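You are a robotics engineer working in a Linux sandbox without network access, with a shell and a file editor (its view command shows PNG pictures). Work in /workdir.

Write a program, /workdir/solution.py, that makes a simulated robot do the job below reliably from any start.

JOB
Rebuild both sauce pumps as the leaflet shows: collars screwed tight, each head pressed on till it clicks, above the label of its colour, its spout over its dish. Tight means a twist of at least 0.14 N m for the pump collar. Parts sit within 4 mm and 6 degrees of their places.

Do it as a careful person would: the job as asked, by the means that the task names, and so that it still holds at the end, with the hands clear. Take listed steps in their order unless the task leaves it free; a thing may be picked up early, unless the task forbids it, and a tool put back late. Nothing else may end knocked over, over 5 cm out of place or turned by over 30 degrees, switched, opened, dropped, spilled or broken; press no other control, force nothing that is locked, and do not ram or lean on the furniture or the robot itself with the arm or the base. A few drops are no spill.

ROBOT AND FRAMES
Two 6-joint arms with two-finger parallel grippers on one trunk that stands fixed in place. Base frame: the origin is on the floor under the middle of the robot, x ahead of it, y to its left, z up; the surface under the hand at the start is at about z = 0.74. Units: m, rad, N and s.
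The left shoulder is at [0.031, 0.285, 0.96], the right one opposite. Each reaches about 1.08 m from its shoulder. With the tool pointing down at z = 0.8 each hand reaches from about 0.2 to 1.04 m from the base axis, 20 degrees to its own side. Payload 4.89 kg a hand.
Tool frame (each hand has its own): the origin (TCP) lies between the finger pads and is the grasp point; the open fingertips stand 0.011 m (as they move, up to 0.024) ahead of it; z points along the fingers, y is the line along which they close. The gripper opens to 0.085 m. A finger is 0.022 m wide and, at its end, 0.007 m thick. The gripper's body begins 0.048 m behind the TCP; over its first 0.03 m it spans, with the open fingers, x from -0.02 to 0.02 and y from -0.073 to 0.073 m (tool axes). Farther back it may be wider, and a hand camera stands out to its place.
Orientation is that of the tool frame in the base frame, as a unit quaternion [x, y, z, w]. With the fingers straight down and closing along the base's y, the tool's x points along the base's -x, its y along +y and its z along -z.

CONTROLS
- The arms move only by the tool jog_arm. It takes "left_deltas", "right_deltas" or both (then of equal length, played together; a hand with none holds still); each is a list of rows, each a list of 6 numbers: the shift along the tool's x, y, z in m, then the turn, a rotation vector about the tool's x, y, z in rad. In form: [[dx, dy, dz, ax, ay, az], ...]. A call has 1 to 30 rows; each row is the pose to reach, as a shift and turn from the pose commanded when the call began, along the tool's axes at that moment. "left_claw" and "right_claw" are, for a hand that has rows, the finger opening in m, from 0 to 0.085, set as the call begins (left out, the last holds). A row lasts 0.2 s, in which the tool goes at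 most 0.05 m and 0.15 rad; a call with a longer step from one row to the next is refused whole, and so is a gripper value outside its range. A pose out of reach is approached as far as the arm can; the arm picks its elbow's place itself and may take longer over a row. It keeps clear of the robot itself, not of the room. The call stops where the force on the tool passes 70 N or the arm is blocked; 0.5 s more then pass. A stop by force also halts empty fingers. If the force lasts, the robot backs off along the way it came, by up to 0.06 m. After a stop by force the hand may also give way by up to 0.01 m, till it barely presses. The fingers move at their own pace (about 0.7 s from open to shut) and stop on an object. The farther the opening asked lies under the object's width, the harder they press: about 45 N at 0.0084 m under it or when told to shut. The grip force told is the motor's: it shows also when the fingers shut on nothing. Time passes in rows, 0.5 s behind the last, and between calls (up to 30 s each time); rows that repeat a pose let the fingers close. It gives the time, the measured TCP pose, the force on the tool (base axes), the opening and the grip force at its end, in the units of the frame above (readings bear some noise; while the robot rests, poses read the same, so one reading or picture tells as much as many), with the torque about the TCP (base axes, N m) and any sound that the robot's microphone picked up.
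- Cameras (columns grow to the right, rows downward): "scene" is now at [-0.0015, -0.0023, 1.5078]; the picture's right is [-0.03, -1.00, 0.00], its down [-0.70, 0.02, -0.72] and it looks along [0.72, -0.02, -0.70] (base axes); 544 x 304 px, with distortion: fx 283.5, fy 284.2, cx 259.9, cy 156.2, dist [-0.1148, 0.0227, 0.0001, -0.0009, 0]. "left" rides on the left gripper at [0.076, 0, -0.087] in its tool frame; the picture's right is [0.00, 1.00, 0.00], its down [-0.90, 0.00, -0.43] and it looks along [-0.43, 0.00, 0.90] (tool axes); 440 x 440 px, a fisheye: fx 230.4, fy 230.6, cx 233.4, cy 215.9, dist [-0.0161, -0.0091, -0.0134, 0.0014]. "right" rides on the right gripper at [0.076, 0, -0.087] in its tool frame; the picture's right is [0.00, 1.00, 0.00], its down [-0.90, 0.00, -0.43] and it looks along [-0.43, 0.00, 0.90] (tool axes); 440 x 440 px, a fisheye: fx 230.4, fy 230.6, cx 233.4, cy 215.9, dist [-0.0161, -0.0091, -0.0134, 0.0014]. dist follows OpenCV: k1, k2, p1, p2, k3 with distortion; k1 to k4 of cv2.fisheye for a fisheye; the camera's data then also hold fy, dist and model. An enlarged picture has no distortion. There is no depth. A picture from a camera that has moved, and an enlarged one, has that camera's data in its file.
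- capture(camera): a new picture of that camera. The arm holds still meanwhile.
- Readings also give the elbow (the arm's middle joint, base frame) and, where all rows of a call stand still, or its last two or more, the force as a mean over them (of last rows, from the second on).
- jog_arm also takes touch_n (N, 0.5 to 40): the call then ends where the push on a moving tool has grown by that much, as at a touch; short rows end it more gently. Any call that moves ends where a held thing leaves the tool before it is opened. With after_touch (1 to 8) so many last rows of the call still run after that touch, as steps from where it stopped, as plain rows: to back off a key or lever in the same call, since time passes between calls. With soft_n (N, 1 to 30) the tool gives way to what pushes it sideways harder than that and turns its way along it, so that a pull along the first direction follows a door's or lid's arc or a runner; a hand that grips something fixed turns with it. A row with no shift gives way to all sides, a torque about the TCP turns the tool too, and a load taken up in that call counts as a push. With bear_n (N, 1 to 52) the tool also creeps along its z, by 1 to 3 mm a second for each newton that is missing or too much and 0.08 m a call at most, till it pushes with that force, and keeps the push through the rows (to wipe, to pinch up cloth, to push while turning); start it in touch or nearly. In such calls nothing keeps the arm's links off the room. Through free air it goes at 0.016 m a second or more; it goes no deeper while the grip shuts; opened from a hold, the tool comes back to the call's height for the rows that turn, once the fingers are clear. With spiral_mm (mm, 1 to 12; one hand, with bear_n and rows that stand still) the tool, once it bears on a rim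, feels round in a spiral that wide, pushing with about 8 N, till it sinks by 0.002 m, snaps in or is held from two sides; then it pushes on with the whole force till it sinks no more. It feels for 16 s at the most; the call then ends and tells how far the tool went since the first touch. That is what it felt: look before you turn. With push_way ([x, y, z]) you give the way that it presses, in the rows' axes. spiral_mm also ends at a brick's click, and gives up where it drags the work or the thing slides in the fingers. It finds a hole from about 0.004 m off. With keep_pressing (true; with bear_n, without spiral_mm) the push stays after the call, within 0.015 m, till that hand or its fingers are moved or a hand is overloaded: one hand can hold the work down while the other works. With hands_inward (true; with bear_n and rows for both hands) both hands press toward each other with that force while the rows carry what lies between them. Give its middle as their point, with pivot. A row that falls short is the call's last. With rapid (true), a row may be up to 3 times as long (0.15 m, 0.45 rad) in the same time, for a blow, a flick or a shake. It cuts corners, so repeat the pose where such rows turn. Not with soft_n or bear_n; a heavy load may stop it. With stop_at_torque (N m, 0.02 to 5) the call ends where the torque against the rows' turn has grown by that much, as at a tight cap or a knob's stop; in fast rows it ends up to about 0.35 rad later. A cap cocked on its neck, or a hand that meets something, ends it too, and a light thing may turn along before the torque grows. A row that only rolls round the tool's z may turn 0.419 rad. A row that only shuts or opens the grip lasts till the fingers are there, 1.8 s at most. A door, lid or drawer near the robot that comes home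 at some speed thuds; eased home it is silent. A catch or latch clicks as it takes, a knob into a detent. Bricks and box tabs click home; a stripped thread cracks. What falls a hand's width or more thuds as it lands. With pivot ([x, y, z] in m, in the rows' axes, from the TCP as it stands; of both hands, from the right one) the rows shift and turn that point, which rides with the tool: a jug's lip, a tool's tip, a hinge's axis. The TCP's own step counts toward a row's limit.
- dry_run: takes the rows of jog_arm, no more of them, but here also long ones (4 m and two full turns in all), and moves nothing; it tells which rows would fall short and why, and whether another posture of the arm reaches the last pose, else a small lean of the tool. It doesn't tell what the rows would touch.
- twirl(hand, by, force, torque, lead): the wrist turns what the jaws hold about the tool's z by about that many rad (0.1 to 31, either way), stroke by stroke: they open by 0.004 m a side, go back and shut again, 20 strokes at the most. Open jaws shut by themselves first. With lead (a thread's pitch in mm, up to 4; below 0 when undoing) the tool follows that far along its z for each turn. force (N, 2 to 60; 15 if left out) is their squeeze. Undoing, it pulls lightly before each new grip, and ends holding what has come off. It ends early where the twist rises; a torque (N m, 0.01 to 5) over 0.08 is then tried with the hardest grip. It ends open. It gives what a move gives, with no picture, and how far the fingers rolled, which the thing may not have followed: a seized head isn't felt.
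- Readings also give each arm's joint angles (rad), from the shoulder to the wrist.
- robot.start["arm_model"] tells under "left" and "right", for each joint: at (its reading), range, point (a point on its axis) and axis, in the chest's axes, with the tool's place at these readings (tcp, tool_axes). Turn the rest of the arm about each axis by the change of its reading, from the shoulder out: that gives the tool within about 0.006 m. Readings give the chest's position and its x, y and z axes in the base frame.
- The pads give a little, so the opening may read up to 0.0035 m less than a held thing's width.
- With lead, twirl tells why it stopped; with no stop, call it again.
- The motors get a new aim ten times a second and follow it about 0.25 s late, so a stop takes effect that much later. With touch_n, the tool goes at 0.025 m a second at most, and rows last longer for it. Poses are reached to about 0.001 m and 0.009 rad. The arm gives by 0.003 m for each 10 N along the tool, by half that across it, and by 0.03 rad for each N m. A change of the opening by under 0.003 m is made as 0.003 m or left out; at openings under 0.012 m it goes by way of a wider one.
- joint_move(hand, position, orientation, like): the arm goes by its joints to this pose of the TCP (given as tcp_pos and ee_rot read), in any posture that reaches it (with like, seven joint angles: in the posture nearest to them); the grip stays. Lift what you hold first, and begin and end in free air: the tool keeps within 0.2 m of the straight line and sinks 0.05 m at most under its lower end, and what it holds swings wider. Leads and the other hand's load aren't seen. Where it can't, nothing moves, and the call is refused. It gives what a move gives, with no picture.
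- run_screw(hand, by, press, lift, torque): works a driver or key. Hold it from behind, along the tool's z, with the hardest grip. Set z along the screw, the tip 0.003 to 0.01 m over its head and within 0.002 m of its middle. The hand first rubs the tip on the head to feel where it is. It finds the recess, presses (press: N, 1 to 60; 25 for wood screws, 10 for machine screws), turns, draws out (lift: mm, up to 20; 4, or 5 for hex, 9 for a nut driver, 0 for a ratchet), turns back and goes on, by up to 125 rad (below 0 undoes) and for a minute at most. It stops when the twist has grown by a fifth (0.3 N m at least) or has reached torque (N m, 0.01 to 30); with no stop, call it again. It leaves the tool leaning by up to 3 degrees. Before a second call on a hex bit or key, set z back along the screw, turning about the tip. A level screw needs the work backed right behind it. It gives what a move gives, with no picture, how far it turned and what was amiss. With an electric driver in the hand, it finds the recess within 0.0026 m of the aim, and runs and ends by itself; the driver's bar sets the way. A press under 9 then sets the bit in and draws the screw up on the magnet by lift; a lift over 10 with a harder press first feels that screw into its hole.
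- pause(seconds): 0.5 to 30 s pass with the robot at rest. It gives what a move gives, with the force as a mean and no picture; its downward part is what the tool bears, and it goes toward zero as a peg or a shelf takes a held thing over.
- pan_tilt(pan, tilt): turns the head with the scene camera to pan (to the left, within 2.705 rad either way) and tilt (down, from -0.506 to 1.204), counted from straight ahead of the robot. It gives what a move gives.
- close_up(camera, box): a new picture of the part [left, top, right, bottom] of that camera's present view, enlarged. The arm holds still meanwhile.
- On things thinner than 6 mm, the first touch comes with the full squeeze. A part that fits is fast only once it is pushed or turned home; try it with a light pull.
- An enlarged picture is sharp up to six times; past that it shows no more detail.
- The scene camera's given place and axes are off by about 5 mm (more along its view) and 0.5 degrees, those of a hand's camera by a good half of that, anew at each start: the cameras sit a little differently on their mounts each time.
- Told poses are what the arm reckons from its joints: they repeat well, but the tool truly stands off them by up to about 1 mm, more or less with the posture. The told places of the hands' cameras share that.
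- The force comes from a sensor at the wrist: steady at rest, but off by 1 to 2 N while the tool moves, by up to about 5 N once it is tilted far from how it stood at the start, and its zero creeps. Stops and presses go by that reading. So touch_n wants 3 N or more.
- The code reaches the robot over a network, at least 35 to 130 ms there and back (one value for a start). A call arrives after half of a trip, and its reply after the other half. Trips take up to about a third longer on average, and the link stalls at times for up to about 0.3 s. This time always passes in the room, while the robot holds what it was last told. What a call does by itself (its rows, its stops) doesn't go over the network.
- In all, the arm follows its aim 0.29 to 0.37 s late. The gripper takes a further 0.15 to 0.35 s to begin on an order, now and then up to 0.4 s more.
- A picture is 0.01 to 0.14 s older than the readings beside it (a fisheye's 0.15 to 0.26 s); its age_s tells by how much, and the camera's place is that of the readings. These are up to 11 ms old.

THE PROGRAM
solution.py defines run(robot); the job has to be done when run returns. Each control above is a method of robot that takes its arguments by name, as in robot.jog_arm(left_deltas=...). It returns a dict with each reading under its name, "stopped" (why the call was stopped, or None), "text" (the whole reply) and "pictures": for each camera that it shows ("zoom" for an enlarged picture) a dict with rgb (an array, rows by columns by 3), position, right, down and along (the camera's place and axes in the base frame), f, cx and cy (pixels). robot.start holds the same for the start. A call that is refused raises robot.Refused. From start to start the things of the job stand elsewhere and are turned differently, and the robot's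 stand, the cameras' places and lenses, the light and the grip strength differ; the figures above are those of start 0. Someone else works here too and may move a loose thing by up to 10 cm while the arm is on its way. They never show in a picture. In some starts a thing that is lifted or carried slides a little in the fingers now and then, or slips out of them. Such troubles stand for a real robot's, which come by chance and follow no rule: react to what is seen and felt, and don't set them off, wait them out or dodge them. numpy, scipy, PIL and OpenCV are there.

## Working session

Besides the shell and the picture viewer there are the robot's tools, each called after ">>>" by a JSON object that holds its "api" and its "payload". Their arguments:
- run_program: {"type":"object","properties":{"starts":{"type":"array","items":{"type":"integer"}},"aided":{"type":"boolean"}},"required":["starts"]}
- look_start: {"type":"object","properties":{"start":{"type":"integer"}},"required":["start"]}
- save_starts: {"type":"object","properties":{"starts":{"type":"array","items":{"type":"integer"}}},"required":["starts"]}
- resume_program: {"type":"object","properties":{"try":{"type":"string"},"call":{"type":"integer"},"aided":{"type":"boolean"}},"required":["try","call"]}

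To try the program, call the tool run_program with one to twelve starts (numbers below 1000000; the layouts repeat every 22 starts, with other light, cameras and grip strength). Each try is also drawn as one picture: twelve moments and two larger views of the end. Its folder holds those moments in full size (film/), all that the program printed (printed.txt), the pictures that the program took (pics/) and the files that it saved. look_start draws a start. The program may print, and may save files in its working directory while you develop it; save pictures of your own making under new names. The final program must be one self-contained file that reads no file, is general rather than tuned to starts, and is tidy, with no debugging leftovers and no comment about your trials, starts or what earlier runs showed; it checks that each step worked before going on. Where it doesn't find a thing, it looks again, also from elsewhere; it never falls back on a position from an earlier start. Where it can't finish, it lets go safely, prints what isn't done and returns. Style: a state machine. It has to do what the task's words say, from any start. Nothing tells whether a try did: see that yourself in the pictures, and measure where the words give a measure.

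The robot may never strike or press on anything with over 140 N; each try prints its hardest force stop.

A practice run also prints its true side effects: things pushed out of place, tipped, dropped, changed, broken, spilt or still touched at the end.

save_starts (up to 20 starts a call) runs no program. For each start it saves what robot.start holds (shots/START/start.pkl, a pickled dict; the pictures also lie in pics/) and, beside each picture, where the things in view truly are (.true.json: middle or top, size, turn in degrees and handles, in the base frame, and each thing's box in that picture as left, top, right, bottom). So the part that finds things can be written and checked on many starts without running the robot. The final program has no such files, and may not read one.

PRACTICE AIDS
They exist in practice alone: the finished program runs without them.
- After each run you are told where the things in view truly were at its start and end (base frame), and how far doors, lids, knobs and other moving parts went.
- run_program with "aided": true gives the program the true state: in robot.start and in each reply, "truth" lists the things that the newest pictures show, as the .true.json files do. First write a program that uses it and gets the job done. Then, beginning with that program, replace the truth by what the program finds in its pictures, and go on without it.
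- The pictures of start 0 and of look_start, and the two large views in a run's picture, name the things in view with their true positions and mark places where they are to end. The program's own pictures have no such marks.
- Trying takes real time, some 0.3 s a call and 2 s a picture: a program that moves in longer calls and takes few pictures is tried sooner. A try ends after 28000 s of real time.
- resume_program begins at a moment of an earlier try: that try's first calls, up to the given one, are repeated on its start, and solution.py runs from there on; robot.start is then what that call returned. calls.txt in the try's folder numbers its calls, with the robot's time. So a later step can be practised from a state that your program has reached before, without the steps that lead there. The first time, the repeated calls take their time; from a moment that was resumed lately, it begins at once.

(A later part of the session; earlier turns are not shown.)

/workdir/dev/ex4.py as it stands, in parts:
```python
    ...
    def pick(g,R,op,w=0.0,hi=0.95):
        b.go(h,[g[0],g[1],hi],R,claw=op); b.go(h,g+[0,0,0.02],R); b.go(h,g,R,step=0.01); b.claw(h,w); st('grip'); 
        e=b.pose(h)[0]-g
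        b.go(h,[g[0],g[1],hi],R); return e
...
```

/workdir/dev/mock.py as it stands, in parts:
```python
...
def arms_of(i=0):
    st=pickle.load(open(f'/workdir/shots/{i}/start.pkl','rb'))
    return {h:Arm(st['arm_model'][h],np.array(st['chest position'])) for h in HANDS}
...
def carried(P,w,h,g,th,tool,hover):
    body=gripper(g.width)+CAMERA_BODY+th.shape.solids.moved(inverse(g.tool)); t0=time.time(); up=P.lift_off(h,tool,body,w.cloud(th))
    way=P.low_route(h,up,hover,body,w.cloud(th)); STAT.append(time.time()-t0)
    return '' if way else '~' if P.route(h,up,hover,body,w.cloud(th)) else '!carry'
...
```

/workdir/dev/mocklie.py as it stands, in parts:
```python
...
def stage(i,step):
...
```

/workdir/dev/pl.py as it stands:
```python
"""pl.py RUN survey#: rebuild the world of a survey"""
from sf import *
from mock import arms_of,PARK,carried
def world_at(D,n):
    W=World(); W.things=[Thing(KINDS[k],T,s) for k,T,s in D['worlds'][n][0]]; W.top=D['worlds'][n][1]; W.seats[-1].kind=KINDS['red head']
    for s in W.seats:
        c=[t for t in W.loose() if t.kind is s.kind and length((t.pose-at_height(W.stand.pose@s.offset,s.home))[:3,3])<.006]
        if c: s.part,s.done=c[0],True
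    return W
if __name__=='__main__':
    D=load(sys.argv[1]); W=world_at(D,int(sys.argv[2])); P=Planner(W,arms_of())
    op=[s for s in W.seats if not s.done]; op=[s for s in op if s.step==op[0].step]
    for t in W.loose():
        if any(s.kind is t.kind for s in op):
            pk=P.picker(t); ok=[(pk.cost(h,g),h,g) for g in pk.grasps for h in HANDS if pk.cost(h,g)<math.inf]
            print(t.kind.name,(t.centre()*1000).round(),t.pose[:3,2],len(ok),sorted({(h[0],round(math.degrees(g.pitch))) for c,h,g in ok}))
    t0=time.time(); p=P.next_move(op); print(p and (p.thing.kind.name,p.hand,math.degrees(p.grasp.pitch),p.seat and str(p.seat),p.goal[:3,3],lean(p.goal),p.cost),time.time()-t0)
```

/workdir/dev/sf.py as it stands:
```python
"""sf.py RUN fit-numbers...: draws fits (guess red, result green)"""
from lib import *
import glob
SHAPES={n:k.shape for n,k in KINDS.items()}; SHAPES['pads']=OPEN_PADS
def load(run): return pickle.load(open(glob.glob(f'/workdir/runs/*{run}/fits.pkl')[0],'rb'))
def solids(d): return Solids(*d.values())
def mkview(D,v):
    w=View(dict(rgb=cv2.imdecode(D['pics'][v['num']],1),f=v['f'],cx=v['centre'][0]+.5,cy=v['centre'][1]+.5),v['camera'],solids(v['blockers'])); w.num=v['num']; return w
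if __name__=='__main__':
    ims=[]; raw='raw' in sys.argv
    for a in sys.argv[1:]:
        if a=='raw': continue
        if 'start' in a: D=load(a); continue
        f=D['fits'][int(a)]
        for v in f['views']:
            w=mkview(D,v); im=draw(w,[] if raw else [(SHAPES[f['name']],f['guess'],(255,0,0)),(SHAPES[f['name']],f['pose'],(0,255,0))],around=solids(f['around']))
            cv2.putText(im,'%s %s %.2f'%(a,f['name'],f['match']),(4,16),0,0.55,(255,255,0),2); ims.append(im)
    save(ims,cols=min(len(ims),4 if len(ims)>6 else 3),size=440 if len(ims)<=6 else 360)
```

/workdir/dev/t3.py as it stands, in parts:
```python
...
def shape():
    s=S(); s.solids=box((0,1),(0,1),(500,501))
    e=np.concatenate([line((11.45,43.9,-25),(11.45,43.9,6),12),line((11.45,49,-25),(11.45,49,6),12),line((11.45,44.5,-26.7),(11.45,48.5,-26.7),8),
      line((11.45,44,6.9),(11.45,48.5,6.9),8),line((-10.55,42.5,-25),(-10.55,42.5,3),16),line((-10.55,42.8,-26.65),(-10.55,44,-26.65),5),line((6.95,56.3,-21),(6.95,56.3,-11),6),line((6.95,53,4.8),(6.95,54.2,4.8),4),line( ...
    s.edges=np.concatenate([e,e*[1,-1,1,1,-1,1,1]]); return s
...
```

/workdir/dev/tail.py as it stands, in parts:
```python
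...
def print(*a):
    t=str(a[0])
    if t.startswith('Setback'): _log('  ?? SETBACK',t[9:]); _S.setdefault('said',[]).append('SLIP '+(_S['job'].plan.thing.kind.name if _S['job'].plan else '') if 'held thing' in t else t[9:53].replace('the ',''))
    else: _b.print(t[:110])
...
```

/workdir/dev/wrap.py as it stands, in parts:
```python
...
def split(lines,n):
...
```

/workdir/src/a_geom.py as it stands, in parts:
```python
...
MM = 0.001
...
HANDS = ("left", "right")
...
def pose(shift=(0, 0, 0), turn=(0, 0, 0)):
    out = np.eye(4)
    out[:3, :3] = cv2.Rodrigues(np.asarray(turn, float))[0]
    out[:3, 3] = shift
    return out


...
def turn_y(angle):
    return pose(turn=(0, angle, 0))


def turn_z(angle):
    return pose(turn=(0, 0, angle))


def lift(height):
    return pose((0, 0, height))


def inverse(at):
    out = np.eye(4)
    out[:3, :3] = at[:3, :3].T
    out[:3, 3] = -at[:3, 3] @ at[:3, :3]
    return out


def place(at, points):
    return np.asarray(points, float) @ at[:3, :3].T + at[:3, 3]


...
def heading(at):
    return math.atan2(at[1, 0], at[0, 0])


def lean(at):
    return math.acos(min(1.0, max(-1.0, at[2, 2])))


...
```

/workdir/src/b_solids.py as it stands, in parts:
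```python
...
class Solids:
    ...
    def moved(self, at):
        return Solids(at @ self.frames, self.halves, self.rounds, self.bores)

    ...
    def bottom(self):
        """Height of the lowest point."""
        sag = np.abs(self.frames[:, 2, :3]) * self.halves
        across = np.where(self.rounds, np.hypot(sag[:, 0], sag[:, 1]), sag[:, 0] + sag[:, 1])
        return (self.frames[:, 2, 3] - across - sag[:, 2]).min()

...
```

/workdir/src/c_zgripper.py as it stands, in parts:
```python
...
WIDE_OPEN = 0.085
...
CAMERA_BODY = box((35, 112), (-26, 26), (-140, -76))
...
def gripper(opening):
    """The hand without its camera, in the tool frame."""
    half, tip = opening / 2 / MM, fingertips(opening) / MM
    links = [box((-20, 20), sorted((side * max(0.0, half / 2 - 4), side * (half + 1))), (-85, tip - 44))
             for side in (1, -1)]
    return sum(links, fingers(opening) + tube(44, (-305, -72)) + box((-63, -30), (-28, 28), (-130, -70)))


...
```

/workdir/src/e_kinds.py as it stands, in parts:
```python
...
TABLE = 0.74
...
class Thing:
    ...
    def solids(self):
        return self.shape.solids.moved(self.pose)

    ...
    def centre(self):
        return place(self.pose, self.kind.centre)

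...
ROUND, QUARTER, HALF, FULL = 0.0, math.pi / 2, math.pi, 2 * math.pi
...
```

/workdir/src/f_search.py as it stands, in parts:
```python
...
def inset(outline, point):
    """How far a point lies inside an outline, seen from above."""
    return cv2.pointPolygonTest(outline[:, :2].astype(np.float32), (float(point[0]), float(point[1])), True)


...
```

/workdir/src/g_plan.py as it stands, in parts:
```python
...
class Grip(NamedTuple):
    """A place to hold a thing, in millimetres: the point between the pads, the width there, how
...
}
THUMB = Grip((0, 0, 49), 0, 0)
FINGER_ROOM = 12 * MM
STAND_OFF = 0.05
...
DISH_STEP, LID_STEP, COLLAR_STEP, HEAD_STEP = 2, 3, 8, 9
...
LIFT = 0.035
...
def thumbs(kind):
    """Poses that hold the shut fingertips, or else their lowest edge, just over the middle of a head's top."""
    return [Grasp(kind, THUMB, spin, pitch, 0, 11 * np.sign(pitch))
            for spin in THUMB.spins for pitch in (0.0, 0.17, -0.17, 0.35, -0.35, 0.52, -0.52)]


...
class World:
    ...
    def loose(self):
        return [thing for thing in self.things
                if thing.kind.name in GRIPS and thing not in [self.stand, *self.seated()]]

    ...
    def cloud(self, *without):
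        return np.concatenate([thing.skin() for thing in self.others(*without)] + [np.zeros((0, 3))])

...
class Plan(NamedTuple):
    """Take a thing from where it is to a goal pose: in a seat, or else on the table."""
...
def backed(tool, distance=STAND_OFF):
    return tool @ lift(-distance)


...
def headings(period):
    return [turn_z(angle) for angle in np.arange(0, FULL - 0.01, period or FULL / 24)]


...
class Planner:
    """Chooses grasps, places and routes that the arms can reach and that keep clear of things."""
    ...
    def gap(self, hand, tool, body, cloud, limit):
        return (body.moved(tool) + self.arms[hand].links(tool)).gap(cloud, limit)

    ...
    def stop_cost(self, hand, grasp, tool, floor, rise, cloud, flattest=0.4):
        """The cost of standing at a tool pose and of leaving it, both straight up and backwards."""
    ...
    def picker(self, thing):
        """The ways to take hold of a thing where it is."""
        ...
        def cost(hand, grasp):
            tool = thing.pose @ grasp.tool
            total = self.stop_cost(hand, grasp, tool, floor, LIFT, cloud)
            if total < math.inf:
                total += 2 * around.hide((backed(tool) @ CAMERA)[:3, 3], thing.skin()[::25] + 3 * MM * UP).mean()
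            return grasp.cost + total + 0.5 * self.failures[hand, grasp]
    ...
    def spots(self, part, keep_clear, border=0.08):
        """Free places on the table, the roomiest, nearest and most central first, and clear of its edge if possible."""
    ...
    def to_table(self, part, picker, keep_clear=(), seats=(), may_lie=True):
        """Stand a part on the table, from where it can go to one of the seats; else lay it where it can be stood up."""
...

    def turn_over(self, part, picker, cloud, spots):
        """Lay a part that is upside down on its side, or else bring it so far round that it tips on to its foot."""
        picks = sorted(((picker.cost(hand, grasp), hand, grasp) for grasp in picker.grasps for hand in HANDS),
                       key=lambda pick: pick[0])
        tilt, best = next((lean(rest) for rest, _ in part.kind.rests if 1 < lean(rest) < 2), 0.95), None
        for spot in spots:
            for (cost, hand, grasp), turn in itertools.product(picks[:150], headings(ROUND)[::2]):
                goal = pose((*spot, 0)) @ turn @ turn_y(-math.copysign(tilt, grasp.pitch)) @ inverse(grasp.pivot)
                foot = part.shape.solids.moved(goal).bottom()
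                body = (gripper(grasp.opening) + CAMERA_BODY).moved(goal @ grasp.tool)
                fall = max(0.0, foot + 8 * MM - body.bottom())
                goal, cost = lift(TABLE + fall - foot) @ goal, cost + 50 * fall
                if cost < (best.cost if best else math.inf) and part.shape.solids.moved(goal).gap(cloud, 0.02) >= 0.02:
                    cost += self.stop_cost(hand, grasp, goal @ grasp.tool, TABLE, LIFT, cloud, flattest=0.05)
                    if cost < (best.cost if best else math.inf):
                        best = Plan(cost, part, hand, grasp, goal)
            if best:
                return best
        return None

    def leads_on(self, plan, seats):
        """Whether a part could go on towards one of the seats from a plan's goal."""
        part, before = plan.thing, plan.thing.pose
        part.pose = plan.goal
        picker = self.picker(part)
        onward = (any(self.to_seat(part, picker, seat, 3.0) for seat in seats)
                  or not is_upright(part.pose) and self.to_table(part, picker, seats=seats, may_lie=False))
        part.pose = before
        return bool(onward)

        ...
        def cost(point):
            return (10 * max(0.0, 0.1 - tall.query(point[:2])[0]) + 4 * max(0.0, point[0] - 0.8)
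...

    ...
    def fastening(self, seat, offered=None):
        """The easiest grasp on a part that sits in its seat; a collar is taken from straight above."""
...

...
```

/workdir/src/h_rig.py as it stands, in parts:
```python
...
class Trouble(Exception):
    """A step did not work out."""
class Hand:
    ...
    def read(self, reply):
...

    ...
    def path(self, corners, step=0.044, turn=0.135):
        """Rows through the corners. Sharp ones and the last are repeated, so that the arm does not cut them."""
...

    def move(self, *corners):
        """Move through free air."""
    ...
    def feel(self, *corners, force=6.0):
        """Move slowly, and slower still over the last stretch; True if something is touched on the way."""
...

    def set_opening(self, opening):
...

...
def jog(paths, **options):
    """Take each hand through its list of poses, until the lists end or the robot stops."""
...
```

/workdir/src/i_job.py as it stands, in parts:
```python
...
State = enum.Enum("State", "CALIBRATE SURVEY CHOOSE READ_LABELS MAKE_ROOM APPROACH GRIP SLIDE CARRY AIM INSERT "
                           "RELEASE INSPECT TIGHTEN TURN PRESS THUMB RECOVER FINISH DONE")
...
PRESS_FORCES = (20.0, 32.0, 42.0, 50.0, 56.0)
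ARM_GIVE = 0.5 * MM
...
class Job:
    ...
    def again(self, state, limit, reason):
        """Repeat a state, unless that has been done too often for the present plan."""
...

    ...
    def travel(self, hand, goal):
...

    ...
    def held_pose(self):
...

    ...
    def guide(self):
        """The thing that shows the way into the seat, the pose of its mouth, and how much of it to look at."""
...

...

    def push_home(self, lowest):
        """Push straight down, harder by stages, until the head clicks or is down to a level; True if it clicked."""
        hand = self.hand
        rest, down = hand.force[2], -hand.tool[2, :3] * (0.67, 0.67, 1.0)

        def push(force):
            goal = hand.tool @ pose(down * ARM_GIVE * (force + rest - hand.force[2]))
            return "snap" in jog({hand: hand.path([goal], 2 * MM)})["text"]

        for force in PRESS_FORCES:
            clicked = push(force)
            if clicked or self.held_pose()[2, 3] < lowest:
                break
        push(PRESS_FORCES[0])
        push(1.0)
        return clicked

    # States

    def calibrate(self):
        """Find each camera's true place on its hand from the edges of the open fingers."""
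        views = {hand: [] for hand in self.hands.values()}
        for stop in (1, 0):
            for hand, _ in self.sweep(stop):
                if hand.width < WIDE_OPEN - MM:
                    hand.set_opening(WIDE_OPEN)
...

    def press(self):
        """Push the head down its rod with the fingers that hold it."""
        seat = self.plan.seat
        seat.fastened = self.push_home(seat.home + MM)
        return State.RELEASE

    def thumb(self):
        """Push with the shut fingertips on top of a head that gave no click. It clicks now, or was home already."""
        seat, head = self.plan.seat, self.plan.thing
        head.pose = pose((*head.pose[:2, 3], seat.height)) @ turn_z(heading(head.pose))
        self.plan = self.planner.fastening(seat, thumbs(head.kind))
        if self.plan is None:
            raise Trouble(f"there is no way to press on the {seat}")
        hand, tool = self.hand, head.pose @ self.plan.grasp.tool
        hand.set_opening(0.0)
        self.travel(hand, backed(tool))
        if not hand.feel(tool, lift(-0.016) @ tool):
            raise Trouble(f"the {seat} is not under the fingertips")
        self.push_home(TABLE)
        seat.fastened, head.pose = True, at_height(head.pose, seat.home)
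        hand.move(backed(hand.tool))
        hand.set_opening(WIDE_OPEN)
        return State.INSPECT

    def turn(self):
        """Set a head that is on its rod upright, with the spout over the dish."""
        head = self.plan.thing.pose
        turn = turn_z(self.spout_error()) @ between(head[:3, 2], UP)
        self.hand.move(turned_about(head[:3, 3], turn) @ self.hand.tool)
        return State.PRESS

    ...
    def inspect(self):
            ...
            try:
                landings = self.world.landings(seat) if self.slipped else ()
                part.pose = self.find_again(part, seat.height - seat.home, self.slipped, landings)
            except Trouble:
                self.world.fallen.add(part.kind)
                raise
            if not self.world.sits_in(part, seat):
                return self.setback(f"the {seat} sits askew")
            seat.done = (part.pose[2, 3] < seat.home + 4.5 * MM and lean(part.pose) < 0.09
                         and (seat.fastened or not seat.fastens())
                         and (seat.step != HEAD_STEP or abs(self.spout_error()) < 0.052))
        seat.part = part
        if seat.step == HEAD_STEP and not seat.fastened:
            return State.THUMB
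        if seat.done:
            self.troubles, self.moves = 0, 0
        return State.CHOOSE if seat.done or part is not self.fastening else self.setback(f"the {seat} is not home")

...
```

```bash
cd /workdir && python3 - <<'P'
import re
f='src/i_job.py'; s=open(f).read()
old=s[s.index('    def push_home(self, lowest):'):s.index('    # States')]
new='''    def push_home(self, lowest, over=None):
        """Push straight down, over a point if one is given, harder by stages until the head clicks or is down
        to a level. Tells whether it clicked, and how high it stands under a light push."""
        hand = self.hand
        rest, down = hand.force[2], -hand.tool[2, :3] * (0.67, 0.67, 1.0)

        def push(force):
            goal = hand.tool @ pose(down * ARM_GIVE * (force + rest - hand.force[2]))
            if over is not None:
                goal = pose((over - self.held_pose() @ self.plan.grasp.pivot)[:3, 3] * (1, 1, 0)) @ goal
            return "snap" in jog({hand: hand.path([goal], 2 * MM)})["text"]

        for force in PRESS_FORCES:
            clicked = push(force)
            if clicked or self.held_pose()[2, 3] < lowest:
                break
        push(PRESS_FORCES[0])
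        height = self.held_pose()[2, 3]
        push(1.0)
        return clicked, height

'''
s=s.replace(old,new)
old=s[s.index('    def press(self):'):s.index('    def turn(self):')]
new='''    def press(self):
        """Push the head down its rod with the fingers that hold it."""
        seat = self.plan.seat
        clicked, _ = self.push_home(seat.home + MM)
        seat.fastened = clicked or seat.fastened and not self.taken
        return State.RELEASE

    def thumb(self):
        """Push with the shut fingertips on top of a head that gave no click. It clicks now, or is found to be home."""
        seat, head = self.plan.seat, self.plan.thing
        top = place(head.pose, np.multiply(THUMB.point, MM))
        head.pose = pose((*top[:2], seat.height)) @ turn_z(heading(head.pose))
        self.plan = self.planner.fastening(seat, thumbs(head.kind))
        if self.plan is None:
            raise Trouble(f"there is no way to press on the {seat}")
        hand, tool, rod = self.hand, head.pose @ self.plan.grasp.tool, self.guide()[1]
        hand.set_opening(0.0)
        self.travel(hand, backed(tool))
        if not hand.feel(tool, lift(-0.016) @ tool):
            raise Trouble(f"the {seat} is not under the fingertips")
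        clicked, height = self.push_home(TABLE, rod)
        seat.fastened = clicked or height + THUMB_GAP < seat.home + 2 * MM
        head.pose = pose((*rod[:2, 3], height + THUMB_GAP)) @ turn_z(heading(head.pose))
        hand.move(backed(hand.tool))
        hand.set_opening(WIDE_OPEN)
        return State.INSPECT

'''
s=s.replace(old,new)
s=s.replace('''        if seat.step == HEAD_STEP and not seat.fastened:
            return State.THUMB
''','''        if seat.step == HEAD_STEP and not seat.fastened:
            return self.again(State.THUMB, 2, f"the {seat} does not click")
''')
s=s.replace('lean(part.pose) < 0.09\n','lean(part.pose) < 0.075\n')
open(f,'w').write(s)
f='src/g_plan.py'; s=open(f).read()
s=s.replace('THUMB = Grip((0, 0, 49), 0, 0)\n','THUMB, THUMB_GAP = Grip((0, 0, 49), 0, 0), 3 * MM\n')
open(f,'w').write(s)
P
grep -n "0.075" src/i_job.py; sed -n 1,114p src/a_geom.py | grep -n "def \|^[A-Z]"; cat src/e_kinds.py; cat src/c_shapes.py
```

```text
600:            seat.done = (part.pose[2, 3] < seat.home + 4.5 * MM and lean(part.pose) < 0.075
3:The hand cameras find the stand and the parts by fitting known shapes to the edges in their
22:MM = 0.001
23:UP = np.array([0.0, 0.0, 1.0])
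24:HANDS = ("left", "right")
31:def pose(shift=(0, 0, 0), turn=(0, 0, 0)):
38:def frame(origin, x, y, z):
44:def turn_x(angle):
48:def turn_y(angle):
52:def turn_z(angle):
56:def lift(height):
60:def inverse(at):
67:def place(at, points):
71:def local(at, points):
75:def rotation_vector(at):
79:def rigid(at):
84:def length(vectors):
88:def unit(vectors):
92:def wrap(angle, period=2 * math.pi):
96:def heading(at):
100:def lean(at):
104:def between(start, end):
110:def turned_about(point, turn):
114:POINTING_DOWN = turn_y(math.pi)
# ---------------------------------------------------------------------------------------------
# The things on the table
# ---------------------------------------------------------------------------------------------

TABLE = 0.74


class Kind:
    """A sort of thing: its shape, how many there are, and the ways it can rest.

    Each rest is a turn from the upright, with the period of the headings that look different.
    Each deck is a level face that parts can lie on: its middle and half its size, in millimetres.
    The twist is a turn by which one of its edges can be taken for the next.
    """

    def __init__(self, name, shape, number, period, tipped=(), facing=0.0, sway=0.02, twist=0.0, decks=()):
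        self.name, self.shape, self.number = name, shape, number
        self.period, self.sway, self.twist, self.decks = period, sway, twist, decks
        self.rests = [(lift(-shape.solids.moved(turn).bottom()) @ turn, cycle)
                      for turn, cycle in [(turn_z(facing), period), *tipped]]
        self.centre = (shape.skin.min(axis=0) + shape.skin.max(axis=0)) / 2
        self.radius = length(shape.skin - self.centre).max()


class Thing:
    def __init__(self, kind, at, score):
        self.kind, self.shape, self.pose, self.score = kind, kind.shape, at, score

    def solids(self):
        return self.shape.solids.moved(self.pose)

    def skin(self):
        return place(self.pose, self.shape.skin)

    def centre(self):
        return place(self.pose, self.kind.centre)

    def decks(self):
        """The corners of each of the thing's decks."""
        corners = np.array([(1, 1, 0), (-1, 1, 0), (-1, -1, 0), (1, -1, 0)])
        return [place(self.pose, (middle + corners * (*half, 0)) * MM) for middle, half in self.kind.decks]


def solids_of(things, near, radius):
    close = [thing for thing in things if length(thing.centre() - near) < radius + thing.kind.radius]
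    return sum((thing.solids() for thing in close), NOTHING)


ROUND, QUARTER, HALF, FULL = 0.0, math.pi / 2, math.pi, 2 * math.pi
HEAD_RESTS = [(turn_y(1.3), FULL), (turn_y(-1.3), FULL), (turn_y(HALF), FULL)]
KINDS = {kind.name: kind for kind in (
    Kind("stand", STAND, 1, FULL, sway=0.003, decks=[((0, -67, 12), (112, 36)), ((0, 36, 105), (112, 67))]),
    Kind("leaflet", LEAFLET, 1, QUARTER, facing=-0.75 * math.pi, sway=0.003),
    Kind("left rack", RACKS[0], 1, FULL, sway=0.003, decks=[((0, 0, 8), (62, 102))]),
    Kind("right rack", RACKS[1], 1, FULL, sway=0.003, decks=[((0, 0, 8), (62, 102))]),
    Kind("lid", LID, 2, HALF, decks=[((0, 0, 10.8), (52, 64))]),
    Kind("red head", RED_HEAD, 1, FULL, HEAD_RESTS, sway=0.08, twist=0.11),
    Kind("barrel", BARREL, 2, QUARTER, [(turn_y(1.54), FULL), (turn_y(HALF), QUARTER)], twist=0.2),
    Kind("cream head", CREAM_HEAD, 1, FULL, HEAD_RESTS, sway=0.08, twist=0.11),
    Kind("dish", DISH, 2, ROUND, [(turn_y(HALF), ROUND)]),
    Kind("collar", COLLAR, 2, ROUND, [(turn_y(HALF), ROUND), (turn_y(QUARTER), FULL)]),
    Kind("piston", PISTON, 2, ROUND, [(turn_y(1.64), FULL)]),
    Kind("spring", SPRING, 2, ROUND, [(turn_y(QUARTER), HALF)]),
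    Kind("ball", BALL, 2, ROUND, sway=0.0),
)}


def is_upright(at):
    return lean(at) < 0.6


def is_upside_down(at):
    return lean(at) > 2.3
class Shape:
    """What a thing takes up and the edges it shows, in its own frame: z up, origin underneath."""

    def __init__(self, solids, edges, spacing=4 * MM, **colours):
        self.solids = sum(solids, NOTHING)
        self.edges = np.concatenate(edges)
        self.colours = {name: np.concatenate(rows)[:, :3] for name, rows in colours.items()}
        self.skin = self.solids.skin(spacing)
        self.core = self.solids.grown(-2.5 * MM).skin(2 * spacing)


def sides(radius, z, count):
    return line((0, 0, z[0]), (0, 0, z[1]), count, radius)


def rack_shape(flip):
    cups = [(21, 33, 17, (31.5 * flip, 75)), (17, 16, 13, (-32.5 * flip, 75)), (9, 11, 6, (-32.5 * flip, 4)),
            (7, 20, 0, (31.5 * flip, 4)), (10, 18, 0, (-32.5 * flip, -71)), (5.5, 32, 0, (-32.5 * flip, -71)),
            (6, 12, 0, (39.5 * flip, -81))]
    return Shape([box((-62, 62), (-102, 102), (0, 8))] + [tube(r, (8, top), bore, at) for r, top, bore, at in cups],
                 [oblong((-61.5, 61.5), (-102, 102), 7, 20)]
                 + [circle(bore or r, top, 16, at=at) for r, top, bore, at in cups],
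                 light=[line((0, -20, 8), (0, 60, 8), 3), oblong((-54, 54), (-94, 94), 8, 5)])


def head_shape(colour):
    return Shape([KNOB, bar((0, -11, 21.5), (0, -98, 21.5), 4), bar((0, -98, 21.5), (0, -100, 6), 4)],
                 [circle(17.35, 43.5, 40, 2.5), circle(20, 31.3, 40), sides(20, (32, 43), 4), sides(11, (1, 24), 6),
                  circle(11, 0, 16), circle(7.3, 0, 16), line((0, -14, 21.5), (0, -92, 21.5), 20, 3.95)],
                 **{colour: [circle(16, 37, 12)], "spot": [SPOUT]})


def coil_shape(phase):
    """The spring's wire, for close views. Its closed end turns are sampled more densely."""
    turns = np.concatenate([np.arange(0, 1, 1 / 30), np.arange(1, 8, 1 / 10), np.arange(8, 9, 1 / 30)])
    angles, z = turns * 2 * math.pi + phase, np.interp(turns, (0, 1, 8, 9), (1, 3, 47, 49))
    x, y = 10.15 * np.cos(angles), 10.15 * np.sin(angles)
    return Shape([tube(9, (3, 47))],
                 [edge(np.column_stack([x, y, z]), np.column_stack([-y, x, np.gradient(z, angles)]), 0.97)])


DISH = Shape([tube(26.2, (13, 17), 23.7), tube(24.5, (3, 13), 23.2), tube(23.7, (0, 3))],
             [circle(26.2, 17, 48), circle(23.7, 17, 48), circle(21.75, 3.1, 24), circle(23.3, 0.3, 36)],
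             dark=[circle(10, 12, 4), circle(20, 15, 10)])
LID = Shape([box((-52, 52), (-64, 64), (7, 10.8), 16), box((-44, 44), (-54, 54), (0, 7), 20),
             box((-20, 20), (19, 24), (11, 26)), box((-20, 20), (-24, -19), (11, 26))],
            [oblong((-52, 52), (-64, 64), 10.8, 24), circle(16, 10.8, 32),
             line((-20, 24, 26), (20, 24, 26), 8), line((-20, -24, 26), (20, -24, 26), 8)],
            light=[circle(35, 11, 4), oblong((-45, 45), (-57, 57), 11, 4)])
BARREL = Shape([tube(15, (8, 120), 12), tube(14.2, (120, 122), 13.3), tube(11, (0, 8)),
                box((-18, 18), (-18, 18), (88, 92.7), 12)],
               [circle(14.4, 122.3, 32), circle(13.35, 122.3, 32), oblong((-18, 18), (-18, 18), 92.7, 10),
                sides(15.5, (10, 85), 14), circle(15.5, 7.2, 24), sides(15.2, (95, 118), 4)],
               light=[circle(20, 91, 4)] + [circle(13, z, 4) for z in (15, 45, 110)])
BALL = Shape([tube(7.2, (4, 12)), tube(4.5, (1.2, 14.8)), tube(1.5, (0, 16))], [globe(8, 8, 34)],
             spot=[circle(3, 9, 4)], glint=[circle(0.5, 13, 4)])
SPRING = Shape([tube(11.2, (0, 49.5), 9.7)],
               [circle(11.1, 49, 32), circle(9.7, 49.5, 32), circle(11.1, 0.8, 32), sides(11.05, (3, 47), 16)],
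               wiry=[circle(7, z, 4) for z in (5, 15, 25, 35, 45)])
COILS = [coil_shape(step * math.pi / 5) for step in range(10)]
PISTON = Shape([tube(11.3, (2, 18.7)), tube(9.5, (0, 2)), tube(6, (18.7, 87.3)), tube(4.7, (87.3, 89.3))],
               [circle(4.8, 89.3, 20), circle(5.95, 87.3, 16), circle(11.4, 18.7, 28), circle(11.4, 11, 28),
                circle(11.7, 7, 28), sides(6, (22, 85), 12), sides(11.25, (3, 18), 6)],
               dark=[circle(8.5, 14, 6)], light=[circle(1.5, 87, 3)])
COLLAR = Shape([tube(20.7, (0, 14), 16.6), tube(20.7, (14, 17.3), 6.6)],
               [circle(20.95, 17.4, 90), circle(6.7, 17.4, 40), circle(20.95, 0.5, 45), circle(16.8, 0, 60),
                sides(20.95, (1, 16.5), 12)],
               dark=[circle(11, 17, 6), circle(17, 17, 8)])
KNOB = tube(19.8, (30, 43.5)) + tube(17.3, (43.5, 46)) + tube(11, (0, 30))
SPOUT = line((0, -26, 21.5), (0, -96, 21.5), 14)[:, :3]
CREAM_HEAD, RED_HEAD = head_shape("light"), head_shape("red")
LEAFLET = Shape([box((-210, 210), (0, 3), (3, 297)).moved(turn_x(-0.47)), box((-210, 210), (137, 195), (0, 265)),
                 box((-210, 210), (10, 137), (0, 12))],
                [line((-210, 0, 2), (210, 0, 2), 40)] + [line((x, 0, 2), (x, 60, 120), 8) for x in (-210, 210)],
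                spacing=12 * MM, light=[line((-30, y, 2 * y), (x, y, 2 * y), 4) for y in (3, 40) for x in (210, -210)],
                blue=[line((-210, -8, 0), (210, -8, 0), 7)] + [line((x, 0, 0), (x, 30, 0), 5) for x in (-222, 222)])
STAND = Shape([box((-112, 112), (-31, -22), (0, 105)), box((-112, 112), (94, 103), (0, 105)),
               box((-112, -102), (-22, 94), (0, 105)), box((102, 112), (-22, 94), (0, 105)),
               box((-10, 10), (-22, 94), (0, 105)), box((-112, 112), (-103, 94), (0, 12)),
               tube(29.5, (12, 15), 26, (-56, -66.5)), tube(29.5, (12, 15), 26, (56, -66.5))],
              [oblong((-112, 112), (-31, 103), 104.7, 20), oblong((-102, -10), (-22, 94), 104.7, 12),
               oblong((10, 102), (-22, 94), 104.7, 12), line((-112, -103, 11.5), (112, -103, 11.5), 20),
               line((-112, -103, 11.5), (-112, -31, 11.5), 10), line((112, -103, 11.5), (112, -31, 11.5), 10)]
              + [circle(radius, 14.5, 24, at=(x, -66.5)) for x in (-56, 56) for radius in (26.5, 29.5)],
              spacing=6 * MM,
              light=[line((0, 0, 105), (0, 90, 105), 5), oblong((-107, 107), (-26.5, 98.5), 105, 5),
                     line((-100, -96, 12), (100, -96, 12), 6)])
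RACKS = [rack_shape(1), rack_shape(-1)]
```

```bash
cd /workdir && grep -n "^SURVEY\|found:\|^APPROACH\|TROUBLE\|SETBACK" runs/040_start4/log.txt | cut -c1-260 | tail -42 | head -24
```

```text
1009:  found: cream head [1016 49 758] 0.35 FALSE | true: valve ball [809 89 775] tilt 159; valve ball [830 -20 775] tilt 18; cream pump head [263 60 37] tilt 166 MISSED
1012:  !! TROUBLE Trouble('there is no way to fit the cream head of the left pump')
1013:  ?? SETBACK there is no way to fit the cream head of the left pump.
1015:SURVEY 1555s (real 2106) 
1016:  found: cream head [1012 -105 762] 0.32 FALSE | true: valve ball [809 89 775] tilt 159; valve ball [830 -20 775] tilt 18; cream pump head [264 64 35] tilt 167 MISSED
1018:APPROACH 1639s (real 2240) cream head right pitch -30 at [1013 -148 740] -> cream head of the left pump [809 91 918] cost 1.10
1072:  !! TROUBLE Trouble('the cream head is not in the fingers')
1073:  ?? SETBACK the cream head is not in the fingers.
1078:SURVEY 1703s (real 2281) 
1079:  found: cream head [1017 -103 763] 0.36 FALSE | true: valve ball [809 89 775] tilt 159; valve ball [830 -20 775] tilt 18; cream pump head [264 72 23] tilt 180 MISSED
1081:APPROACH 1757s (real 2351) cream head right pitch -30 at [1026 -144 740] -> cream head of the left pump [809 91 918] cost 1.83
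1131:  !! TROUBLE Trouble('the cream head is not where it was')
1132:  ?? SETBACK the cream head is not where it was.
1136:SURVEY 1801s (real 2379) 
1137:  found: cream head [1014 -74 757] 0.31 FALSE | true: valve ball [809 89 775] tilt 159; valve ball [830 -20 775] tilt 18; cream pump head [264 72 23] tilt 180 MISSED
1140:  !! TROUBLE Trouble('there is no way to fit the cream head of the left pump')
1141:  ?? SETBACK there is no way to fit the cream head of the left pump.
1143:SURVEY 1854s (real 2484) 
1144:  found: cream head [885 -302 766] 0.31 FALSE | true: valve ball [809 89 775] tilt 159; valve ball [830 -20 775] tilt 18; cream pump head [264 72 23] tilt 180 MISSED
1146:APPROACH 1936s (real 2598) cream head right pitch -20 at [906 -344 759] -> None [725 -170 740] cost 1.29
1161:  !! TROUBLE Trouble('the cream head is not where it was')
1162:  ?? SETBACK the cream head is not where it was.
1166:SURVEY 1984s (real 2625) 
1167:  found: cream head [886 -303 757] 0.33 FALSE | true: valve ball [809 89 775] tilt 159; valve ball [830 -20 775] tilt 18; cream pump head [264 72 23] tilt 180 MISSED
```

```bash
cd /workdir/dev && cat > to4.py <<'P'
from pl import *
D=load('040_start4')
for n,(ths,top) in enumerate(D['worlds']):
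    for k,T,s in ths:
        if k=='cream head': print(n,(T[:3,3]*1000).round(),round(math.degrees(lean(T))),round(math.degrees(heading(T))),round(s,2))
n=next(n for n,(ths,top) in enumerate(D['worlds']) if any(k=='cream head' and lean(T)>2.3 for k,T,s in ths))
W=world_at(D,n); P=Planner(W,arms_of())
op=[s for s in W.seats if not s.done and s.step==9]
t=next(t for t in W.loose() if t.kind.name=='cream head')
pk=P.picker(t); ok=[(pk.cost(h,g),h,g) for g in pk.grasps for h in HANDS if pk.cost(h,g)<math.inf]
print(len(ok),sorted({(h[0],round(math.degrees(g.pitch)),round(g.width*1000)) for c,h,g in ok}))
t0=time.time(); p=P.to_table(t,pk)
def show(p):
    if not p: print(None); return
    g=p.goal; tool=g@p.grasp.tool
    print(p.hand,'pitch',round(math.degrees(p.grasp.pitch)),'w',p.grasp.width,'goal',(g[:3,3]*1000).round(),'lean',round(math.degrees(lean(g))),'spout z %.2f'%-g[2,1],'bottom %.0f'%((t.shape.solids.moved(g).bottom()-TABLE)*1000),'cost %.2f'%p.cost,'tool z',tool[:3,2].round(2),'%.1fs'%(time.time()-t0))
show(p)
P
OMP_NUM_THREADS=1 python3 to4.py; grep -n "^APPROACH.*cream" ../runs/040_start4/log.txt | head
```

```text
0 [663. 370. 739.] 1 22 0.59
1 [663. 373. 742.] 2 20 0.66
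2 [663. 373. 741.] 1 23 0.61
3 [617. 287. 787.] 179 -138 0.53
4 [ 992. -143.  753.] 76 170 0.34
5 [908. 435. 752.] 75 -4 0.36
6 [1024. -141.  733.] 10 -174 0.34
7 [ 992. -155.  750.] 74 -178 0.34
8 [ 899. -273.  771.] 76 -7 0.34
9 [993.   7. 751.] 75 -179 0.35
10 [1013. -148.  740.] 3 180 0.32
11 [1026. -144.  740.] 0 -168 0.36
12 [989. -34. 753.] 75 11 0.31
13 [ 906. -344.  759.] 73 177 0.31
14 [ 908. -345.  751.] 74 178 0.33
15 [983.   3. 749.] 74 3 0.29
16 [ 992. -133.  752.] 74 177 0.33
17 [907. 436. 758.] 75 4 0.32
846 [('l', -149, 22), ('l', -149, 40), ('l', -138, 22), ('l', -138, 40), ('l', -126, 22), ('l', -126, 40), ('l', 126, 22), ('l', 138, 22), ('l', 138, 40), ('l', 149, 22), ('l', 149, 40), ('r', -149, 22), ('r', -149, 40), ('r', -138, 22), ('r', -138, 40), ('r', -126, 22), ('r', -126, 40), ('r', 126, 22), ('r', 138, 22), ('r', 138, 40), ('r', 149, 22), ('r', 149, 40)]
left pitch -126 w 0.04 goal [673. 220. 835.] lean 74 spout z -0.93 bottom -0 cost 4.48 tool z [ 0.78  0.   -0.62] 0.2s
770:APPROACH 825s (real 1039) cream head left pitch 0 at [663 373 741] -> cream head of the left pump [809 91 918] cost 0.06
869:APPROACH 995s (real 1276) cream head left pitch -126 at [617 287 787] -> None [673 220 835] cost 4.48
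911:APPROACH 1083s (real 1424) cream head right pitch -90 at [992 -143 753] -> None [773 -166 752] cost 5.21
935:APPROACH 1185s (real 1544) cream head left pitch 40 at [908 435 752] -> None [710 205 740] cost 2.87
964:APPROACH 1356s (real 1821) cream head right pitch -90 at [992 -155 750] -> None [772 -166 751] cost 4.49
987:APPROACH 1457s (real 1960) cream head right pitch 30 at [899 -273 771] -> None [725 -170 740] cost 1.31
1018:APPROACH 1639s (real 2240) cream head right pitch -30 at [1013 -148 740] -> cream head of the left pump [809 91 918] cost 1.10
1081:APPROACH 1757s (real 2351) cream head right pitch -30 at [1026 -144 740] -> cream head of the left pump [809 91 918] cost 1.83
1146:APPROACH 1936s (real 2598) cream head right pitch -20 at [906 -344 759] -> None [725 -170 740] cost 1.29
1169:APPROACH 2037s (real 2721) cream head right pitch 40 at [908 -345 751] -> None [725 -170 740] cost 2.45
```

```bash
cd /workdir && python3 - <<'P'
f='src/g_plan.py'; s=open(f).read()
old=s[s.index('    def turn_over('):s.index('    def leads_on(')]
new='''    def turn_over(self, part, picker, cloud, spots):
        """Lay a part that is upside down on its side, or else bring it so far round that it tips on to its foot.

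        It is let go with its middle as low as can be.
        """
        picks = sorted(((picker.cost(hand, grasp), hand, grasp) for grasp in picker.grasps for hand in HANDS),
                       key=lambda pick: pick[0])
        tilt, best = next((lean(rest) for rest, _ in part.kind.rests if 1 < lean(rest) < 2), 0.95), None
        for spot, (cost, hand, grasp) in itertools.product(spots, picks):
            laid = turn_y(-math.copysign(tilt, grasp.pitch)) @ inverse(grasp.pivot)
            body = (gripper(grasp.opening) + CAMERA_BODY).moved(laid @ grasp.tool)
            laid = lift(-min(part.shape.solids.moved(laid).bottom(), body.bottom() - 8 * MM)) @ laid
            cost += 150 * place(laid, part.kind.centre)[2]
            for goal in (pose((*spot, TABLE)) @ turn @ laid for turn in headings(ROUND)[::2]):
                if cost < (best.cost if best else math.inf) and part.shape.solids.moved(goal).gap(cloud, 0.02) >= 0.02:
                    total = cost + self.stop_cost(hand, grasp, goal @ grasp.tool, TABLE, LIFT, cloud, flattest=0.05)
                    if total < (best.cost if best else math.inf):
                        best = Plan(total, part, hand, grasp, goal)
        return best

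'''
open('/tmp/turn_old.py','w').write(old)
s=s.replace(old,new)
open(f,'w').write(s)
P
cd dev; cat >> to4.py <<'P'
for sp in P.spots(t,(),0.13)[:8]:
    t0=time.time(); print(sp.round(3),end=' '); show(P.turn_over(t,pk,W.cloud(t),[sp]))
P
OMP_NUM_THREADS=1 python3 to4.py | tail -9
```

```text
right pitch 126 w 0.022 goal [ 729. -177.  767.] lean 74 spout z -0.25 bottom 0 cost 8.17 tool z [-0.39  0.68 -0.62] 43.0s
[0.71 0.22] left pitch 126 w 0.022 goal [710. 228. 767.] lean 74 spout z -0.25 bottom 0 cost 8.19 tool z [-0.   -0.78 -0.62] 5.5s
[0.76 0.27] left pitch 126 w 0.022 goal [759. 272. 767.] lean 74 spout z -0.25 bottom 0 cost 8.17 tool z [-0.39 -0.68 -0.62] 5.5s
[ 0.72 -0.17] right pitch 126 w 0.022 goal [ 729. -177.  767.] lean 74 spout z -0.25 bottom 0 cost 8.17 tool z [-0.39  0.68 -0.62] 5.5s
[0.8  0.22] left pitch 126 w 0.022 goal [800. 228. 767.] lean 74 spout z -0.25 bottom 0 cost 8.19 tool z [-0.   -0.78 -0.62] 5.5s
[0.69 0.28] left pitch 126 w 0.022 goal [699. 287. 767.] lean 74 spout z -0.25 bottom 0 cost 8.17 tool z [-0.39 -0.68 -0.62] 5.6s
[ 0.81 -0.15] right pitch 126 w 0.022 goal [ 815. -163.  767.] lean 74 spout z -0.25 bottom 0 cost 9.13 tool z [ 0.    0.78 -0.62] 7.0s
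[0.84 0.27] left pitch 126 w 0.022 goal [841. 272. 767.] lean 74 spout z -0.25 bottom 0 cost 8.22 tool z [ 0.39 -0.68 -0.62] 5.5s
[0.71 0.55] left pitch 126 w 0.022 goal [710. 558. 767.] lean 74 spout z -0.25 bottom 0 cost 8.18 tool z [-0.   -0.78 -0.62] 5.5s
```

```bash
cd /workdir && python3 - <<'P'
f='src/g_plan.py'; s=open(f).read()
old=s[s.index('    def turn_over('):s.index('    def leads_on(')]
new='''    def turn_over(self, part, picker, cloud, spots):
        """Lay a part that is upside down on its side, or else bring it so far round that it tips on to its foot.

        It is let go with its middle as low as can be.
        """
        tilt, options = next((lean(rest) for rest, _ in part.kind.rests if 1 < lean(rest) < 2), 0.95), []
        for grasp, hand in itertools.product(picker.grasps, HANDS):
            if picker.cost(hand, grasp) < math.inf:
                laid = turn_y(-math.copysign(tilt, grasp.pitch)) @ inverse(grasp.pivot)
                body = (gripper(grasp.opening) + CAMERA_BODY).moved(laid @ grasp.tool)
                laid = lift(-min(part.shape.solids.moved(laid).bottom(), body.bottom() - 8 * MM)) @ laid
                cost = picker.cost(hand, grasp) + 150 * place(laid, part.kind.centre)[2]
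                options += [Plan(cost + 0.3 * rank, part, hand, grasp, pose((*spot, TABLE)) @ turn @ laid)
                            for rank, spot in enumerate(spots) for turn in headings(ROUND)[::2]]
        best = None
        for plan in sorted(options, key=lambda plan: plan.cost):
            bound, tool = best.cost if best else math.inf, plan.goal @ plan.grasp.tool
            if plan.cost < bound and part.shape.solids.moved(plan.goal).gap(cloud, 0.02) >= 0.02:
                cost = plan.cost + self.stop_cost(plan.hand, plan.grasp, tool, TABLE, LIFT, cloud, flattest=0.05)
                best = plan._replace(cost=cost) if cost < bound else best
        return best

'''
s=s.replace(old,new)
open(f,'w').write(s)
P
cd dev; OMP_NUM_THREADS=1 python3 to4.py | tail -9 | head -3
cat > mockup.py <<'P'
"""upside-down parts offline: mockup.py SEED N"""
from mock import *
import mock
arms=arms_of(); rng=np.random.default_rng(int(sys.argv[1]))
exec(open('mocklie.py').read().split('only=')[0].split('rng=np.random.default_rng(int(sys.argv[1]))')[1])
for n in range(int(sys.argv[2])):
    i=rng.integers(20); name,step=[('barrel',4),('cream head',9),('red head',9),('dish',2),('collar',8)][rng.integers(5)]
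    w,P=stage(i,step); part=rng.choice([t for t in w.loose() if t.kind.name==name]); home=part.pose[:3,3].copy()
    rest=next(r for r,_ in part.kind.rests if lean(r)>3)
    for _ in range(300):
        part.pose=pose((*(home[:2]+rng.normal(size=2)*.06),TABLE))@turn_z(rng.uniform(0,FULL))@rest
        if part.solids().gap(w.cloud(part),.004)>=.003 and inset(w.top,part.centre())>.03: break
    t0=time.time(); p=P.to_table(part,P.picker(part))
    if not p: print(n,i,name,(part.centre()[:2]*1000).round(),'NONE %.0fs'%(time.time()-t0),flush=True); continue
    g=p.goal; tool=g@p.grasp.tool; tag=carried(P,w,p.hand,p.grasp,part,part.pose@p.grasp.tool,lift(.022)@tool)
    print(n,i,name,(part.centre()[:2]*1000).round(),p.hand,'p%.0f w%.0f'%(math.degrees(p.grasp.pitch),p.grasp.width*1000),(g[:2,3]*1000).round(),'centre %.0f bottom %.0f spoutz %.2f toolz %.2f cost %.1f %.0fs'%((place(g,part.kind.centre)[2]-TABLE)*1000,(part.shape.solids.moved(g).bottom()-TABLE)*1000,-g[2,1],tool[2,2],p.cost,time.time()-t0),tag,flush=True)
P
(OMP_NUM_THREADS=1 timeout 500 python3 mockup.py 1 14 > /tmp/u1.txt 2>&1 &) ; OMP_NUM_THREADS=1 timeout 500 python3 mockup.py 2 14; sleep 5; cat /tmp/u1.txt
```

```text
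left pitch 126 w 0.022 goal [710. 228. 767.] lean 74 spout z -0.25 bottom 0 cost 8.19 tool z [-0.   -0.78 -0.62] 2.3s
[0.71 0.22] left pitch 126 w 0.022 goal [710. 228. 767.] lean 74 spout z -0.25 bottom 0 cost 8.19 tool z [-0.   -0.78 -0.62] 0.4s
[0.76 0.27] left pitch 126 w 0.022 goal [759. 272. 767.] lean 74 spout z -0.25 bottom 0 cost 8.17 tool z [-0.39 -0.68 -0.62] 0.3s
0 16 cream head [910. 415.] left p126 w22 [759. 122.] centre 23 bottom 0 spoutz -0.25 toolz -0.62 cost 8.5 3s 
1 17 barrel [828. 210.] left p-126 w31 [ 718. -200.] centre 18 bottom 1 spoutz 0.00 toolz -0.79 cost 8.2 9s 
2 5 collar [639. 143.] left p-126 w42 [705. 235.] centre 21 bottom 0 spoutz 0.50 toolz -0.81 cost 8.0 7s 
3 8 collar [ 775. -401.] right p-126 w42 [ 765. -155.] centre 21 bottom 0 spoutz -0.71 toolz -0.81 cost 8.0 2s 
4 13 red head [1000. -400.] right p126 w22 [815. -88.] centre 23 bottom 0 spoutz -0.25 toolz -0.62 cost 8.2 2s 
5 10 red head [ 707. -493.] right p126 w22 [ 714. -222.] centre 23 bottom 0 spoutz -0.25 toolz -0.62 cost 8.2 4s 
6 17 red head [ 622. -239.] right p126 w22 [ 710. -178.] centre 23 bottom 0 spoutz -0.25 toolz -0.62 cost 8.2 6s 
7 14 barrel [743. 288.] left p126 w31 [770.  47.] centre 18 bottom 1 spoutz -0.00 toolz -0.79 cost 7.7 2s 
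8 17 collar [647. 238.] left p-126 w42 [ 706. -152.] centre 21 bottom 0 spoutz -1.00 toolz -0.81 cost 8.0 7s 
9 1 red head [ 629. -465.] right p126 w22 [706.  47.] centre 23 bottom 0 spoutz -0.25 toolz -0.62 cost 8.2 10s 
10 19 cream head [925. 324.] left p126 w22 [714. 152.] centre 23 bottom 0 spoutz -0.25 toolz -0.62 cost 8.2 3s 
11 15 dish [ 659. -278.] right p138 w48 [ 710. -504.] centre 67 bottom 43 spoutz -0.58 toolz -0.12 cost 16.1 4s 
12 15 cream head [638. 287.] left p126 w22 [740. 228.] centre 23 bottom 0 spoutz -0.25 toolz -0.62 cost 8.2 8s 
13 9 collar [ 947. -330.] right p-126 w42 [740. -55.] centre 21 bottom 0 spoutz 0.26 toolz -0.81 cost 8.1 2s 
0 9 red head [ 737. -155.] left p126 w22 [706. -57.] centre 23 bottom 0 spoutz -0.25 toolz -0.62 cost 8.2 15s 
1 4 cream head [665. 379.] left p126 w22 [710. 273.] centre 23 bottom 0 spoutz -0.25 toolz -0.62 cost 8.2 5s 
2 7 red head [ 918. -287.] right p126 w22 [ 714. -222.] centre 23 bottom 0 spoutz -0.25 toolz -0.62 cost 8.2 5s 
3 14 collar [ 630. -395.] right p-126 w42 [705.  -5.] centre 21 bottom 0 spoutz 0.97 toolz -0.81 cost 8.0 6s 
4 14 cream head [879. 439.] left p138 w22 [714.  17.] centre 23 bottom 0 spoutz -0.25 toolz -0.45 cost 8.5 2s 
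5 19 red head [ 780. -223.] right p138 w22 [702. 145.] centre 57 bottom 5 spoutz 0.83 toolz -0.45 cost 14.4 22s 
6 15 dish [641.  95.] right p138 w48 [ 710. -504.] centre 67 bottom 43 spoutz 0.81 toolz -0.12 cost 16.4 4s !carry
7 1 dish [628. -57.] left p138 w48 [650. 329.] centre 67 bottom 43 spoutz -0.58 toolz -0.12 cost 17.6 7s !carry
8 15 collar [763. 447.] left p-126 w42 [736. 223.] centre 21 bottom 0 spoutz 0.50 toolz -0.81 cost 8.0 3s 
9 16 collar [1102.  286.] left p-126 w42 [750. 115.] centre 21 bottom 0 spoutz 0.00 toolz -0.81 cost 8.4 1s 
10 19 dish [ 634. -328.] right p138 w48 [ 740. -519.] centre 67 bottom 43 spoutz 0.79 toolz -0.12 cost 15.5 4s 
11 17 cream head [686. 406.] left p126 w22 [714. 452.] centre 23 bottom 0 spoutz -0.25 toolz -0.62 cost 8.2 4s 
12 0 dish [ 709. -553.] right p138 w48 [ 695. -549.] centre 67 bottom 43 spoutz 0.79 toolz -0.12 cost 15.5 2s 
```

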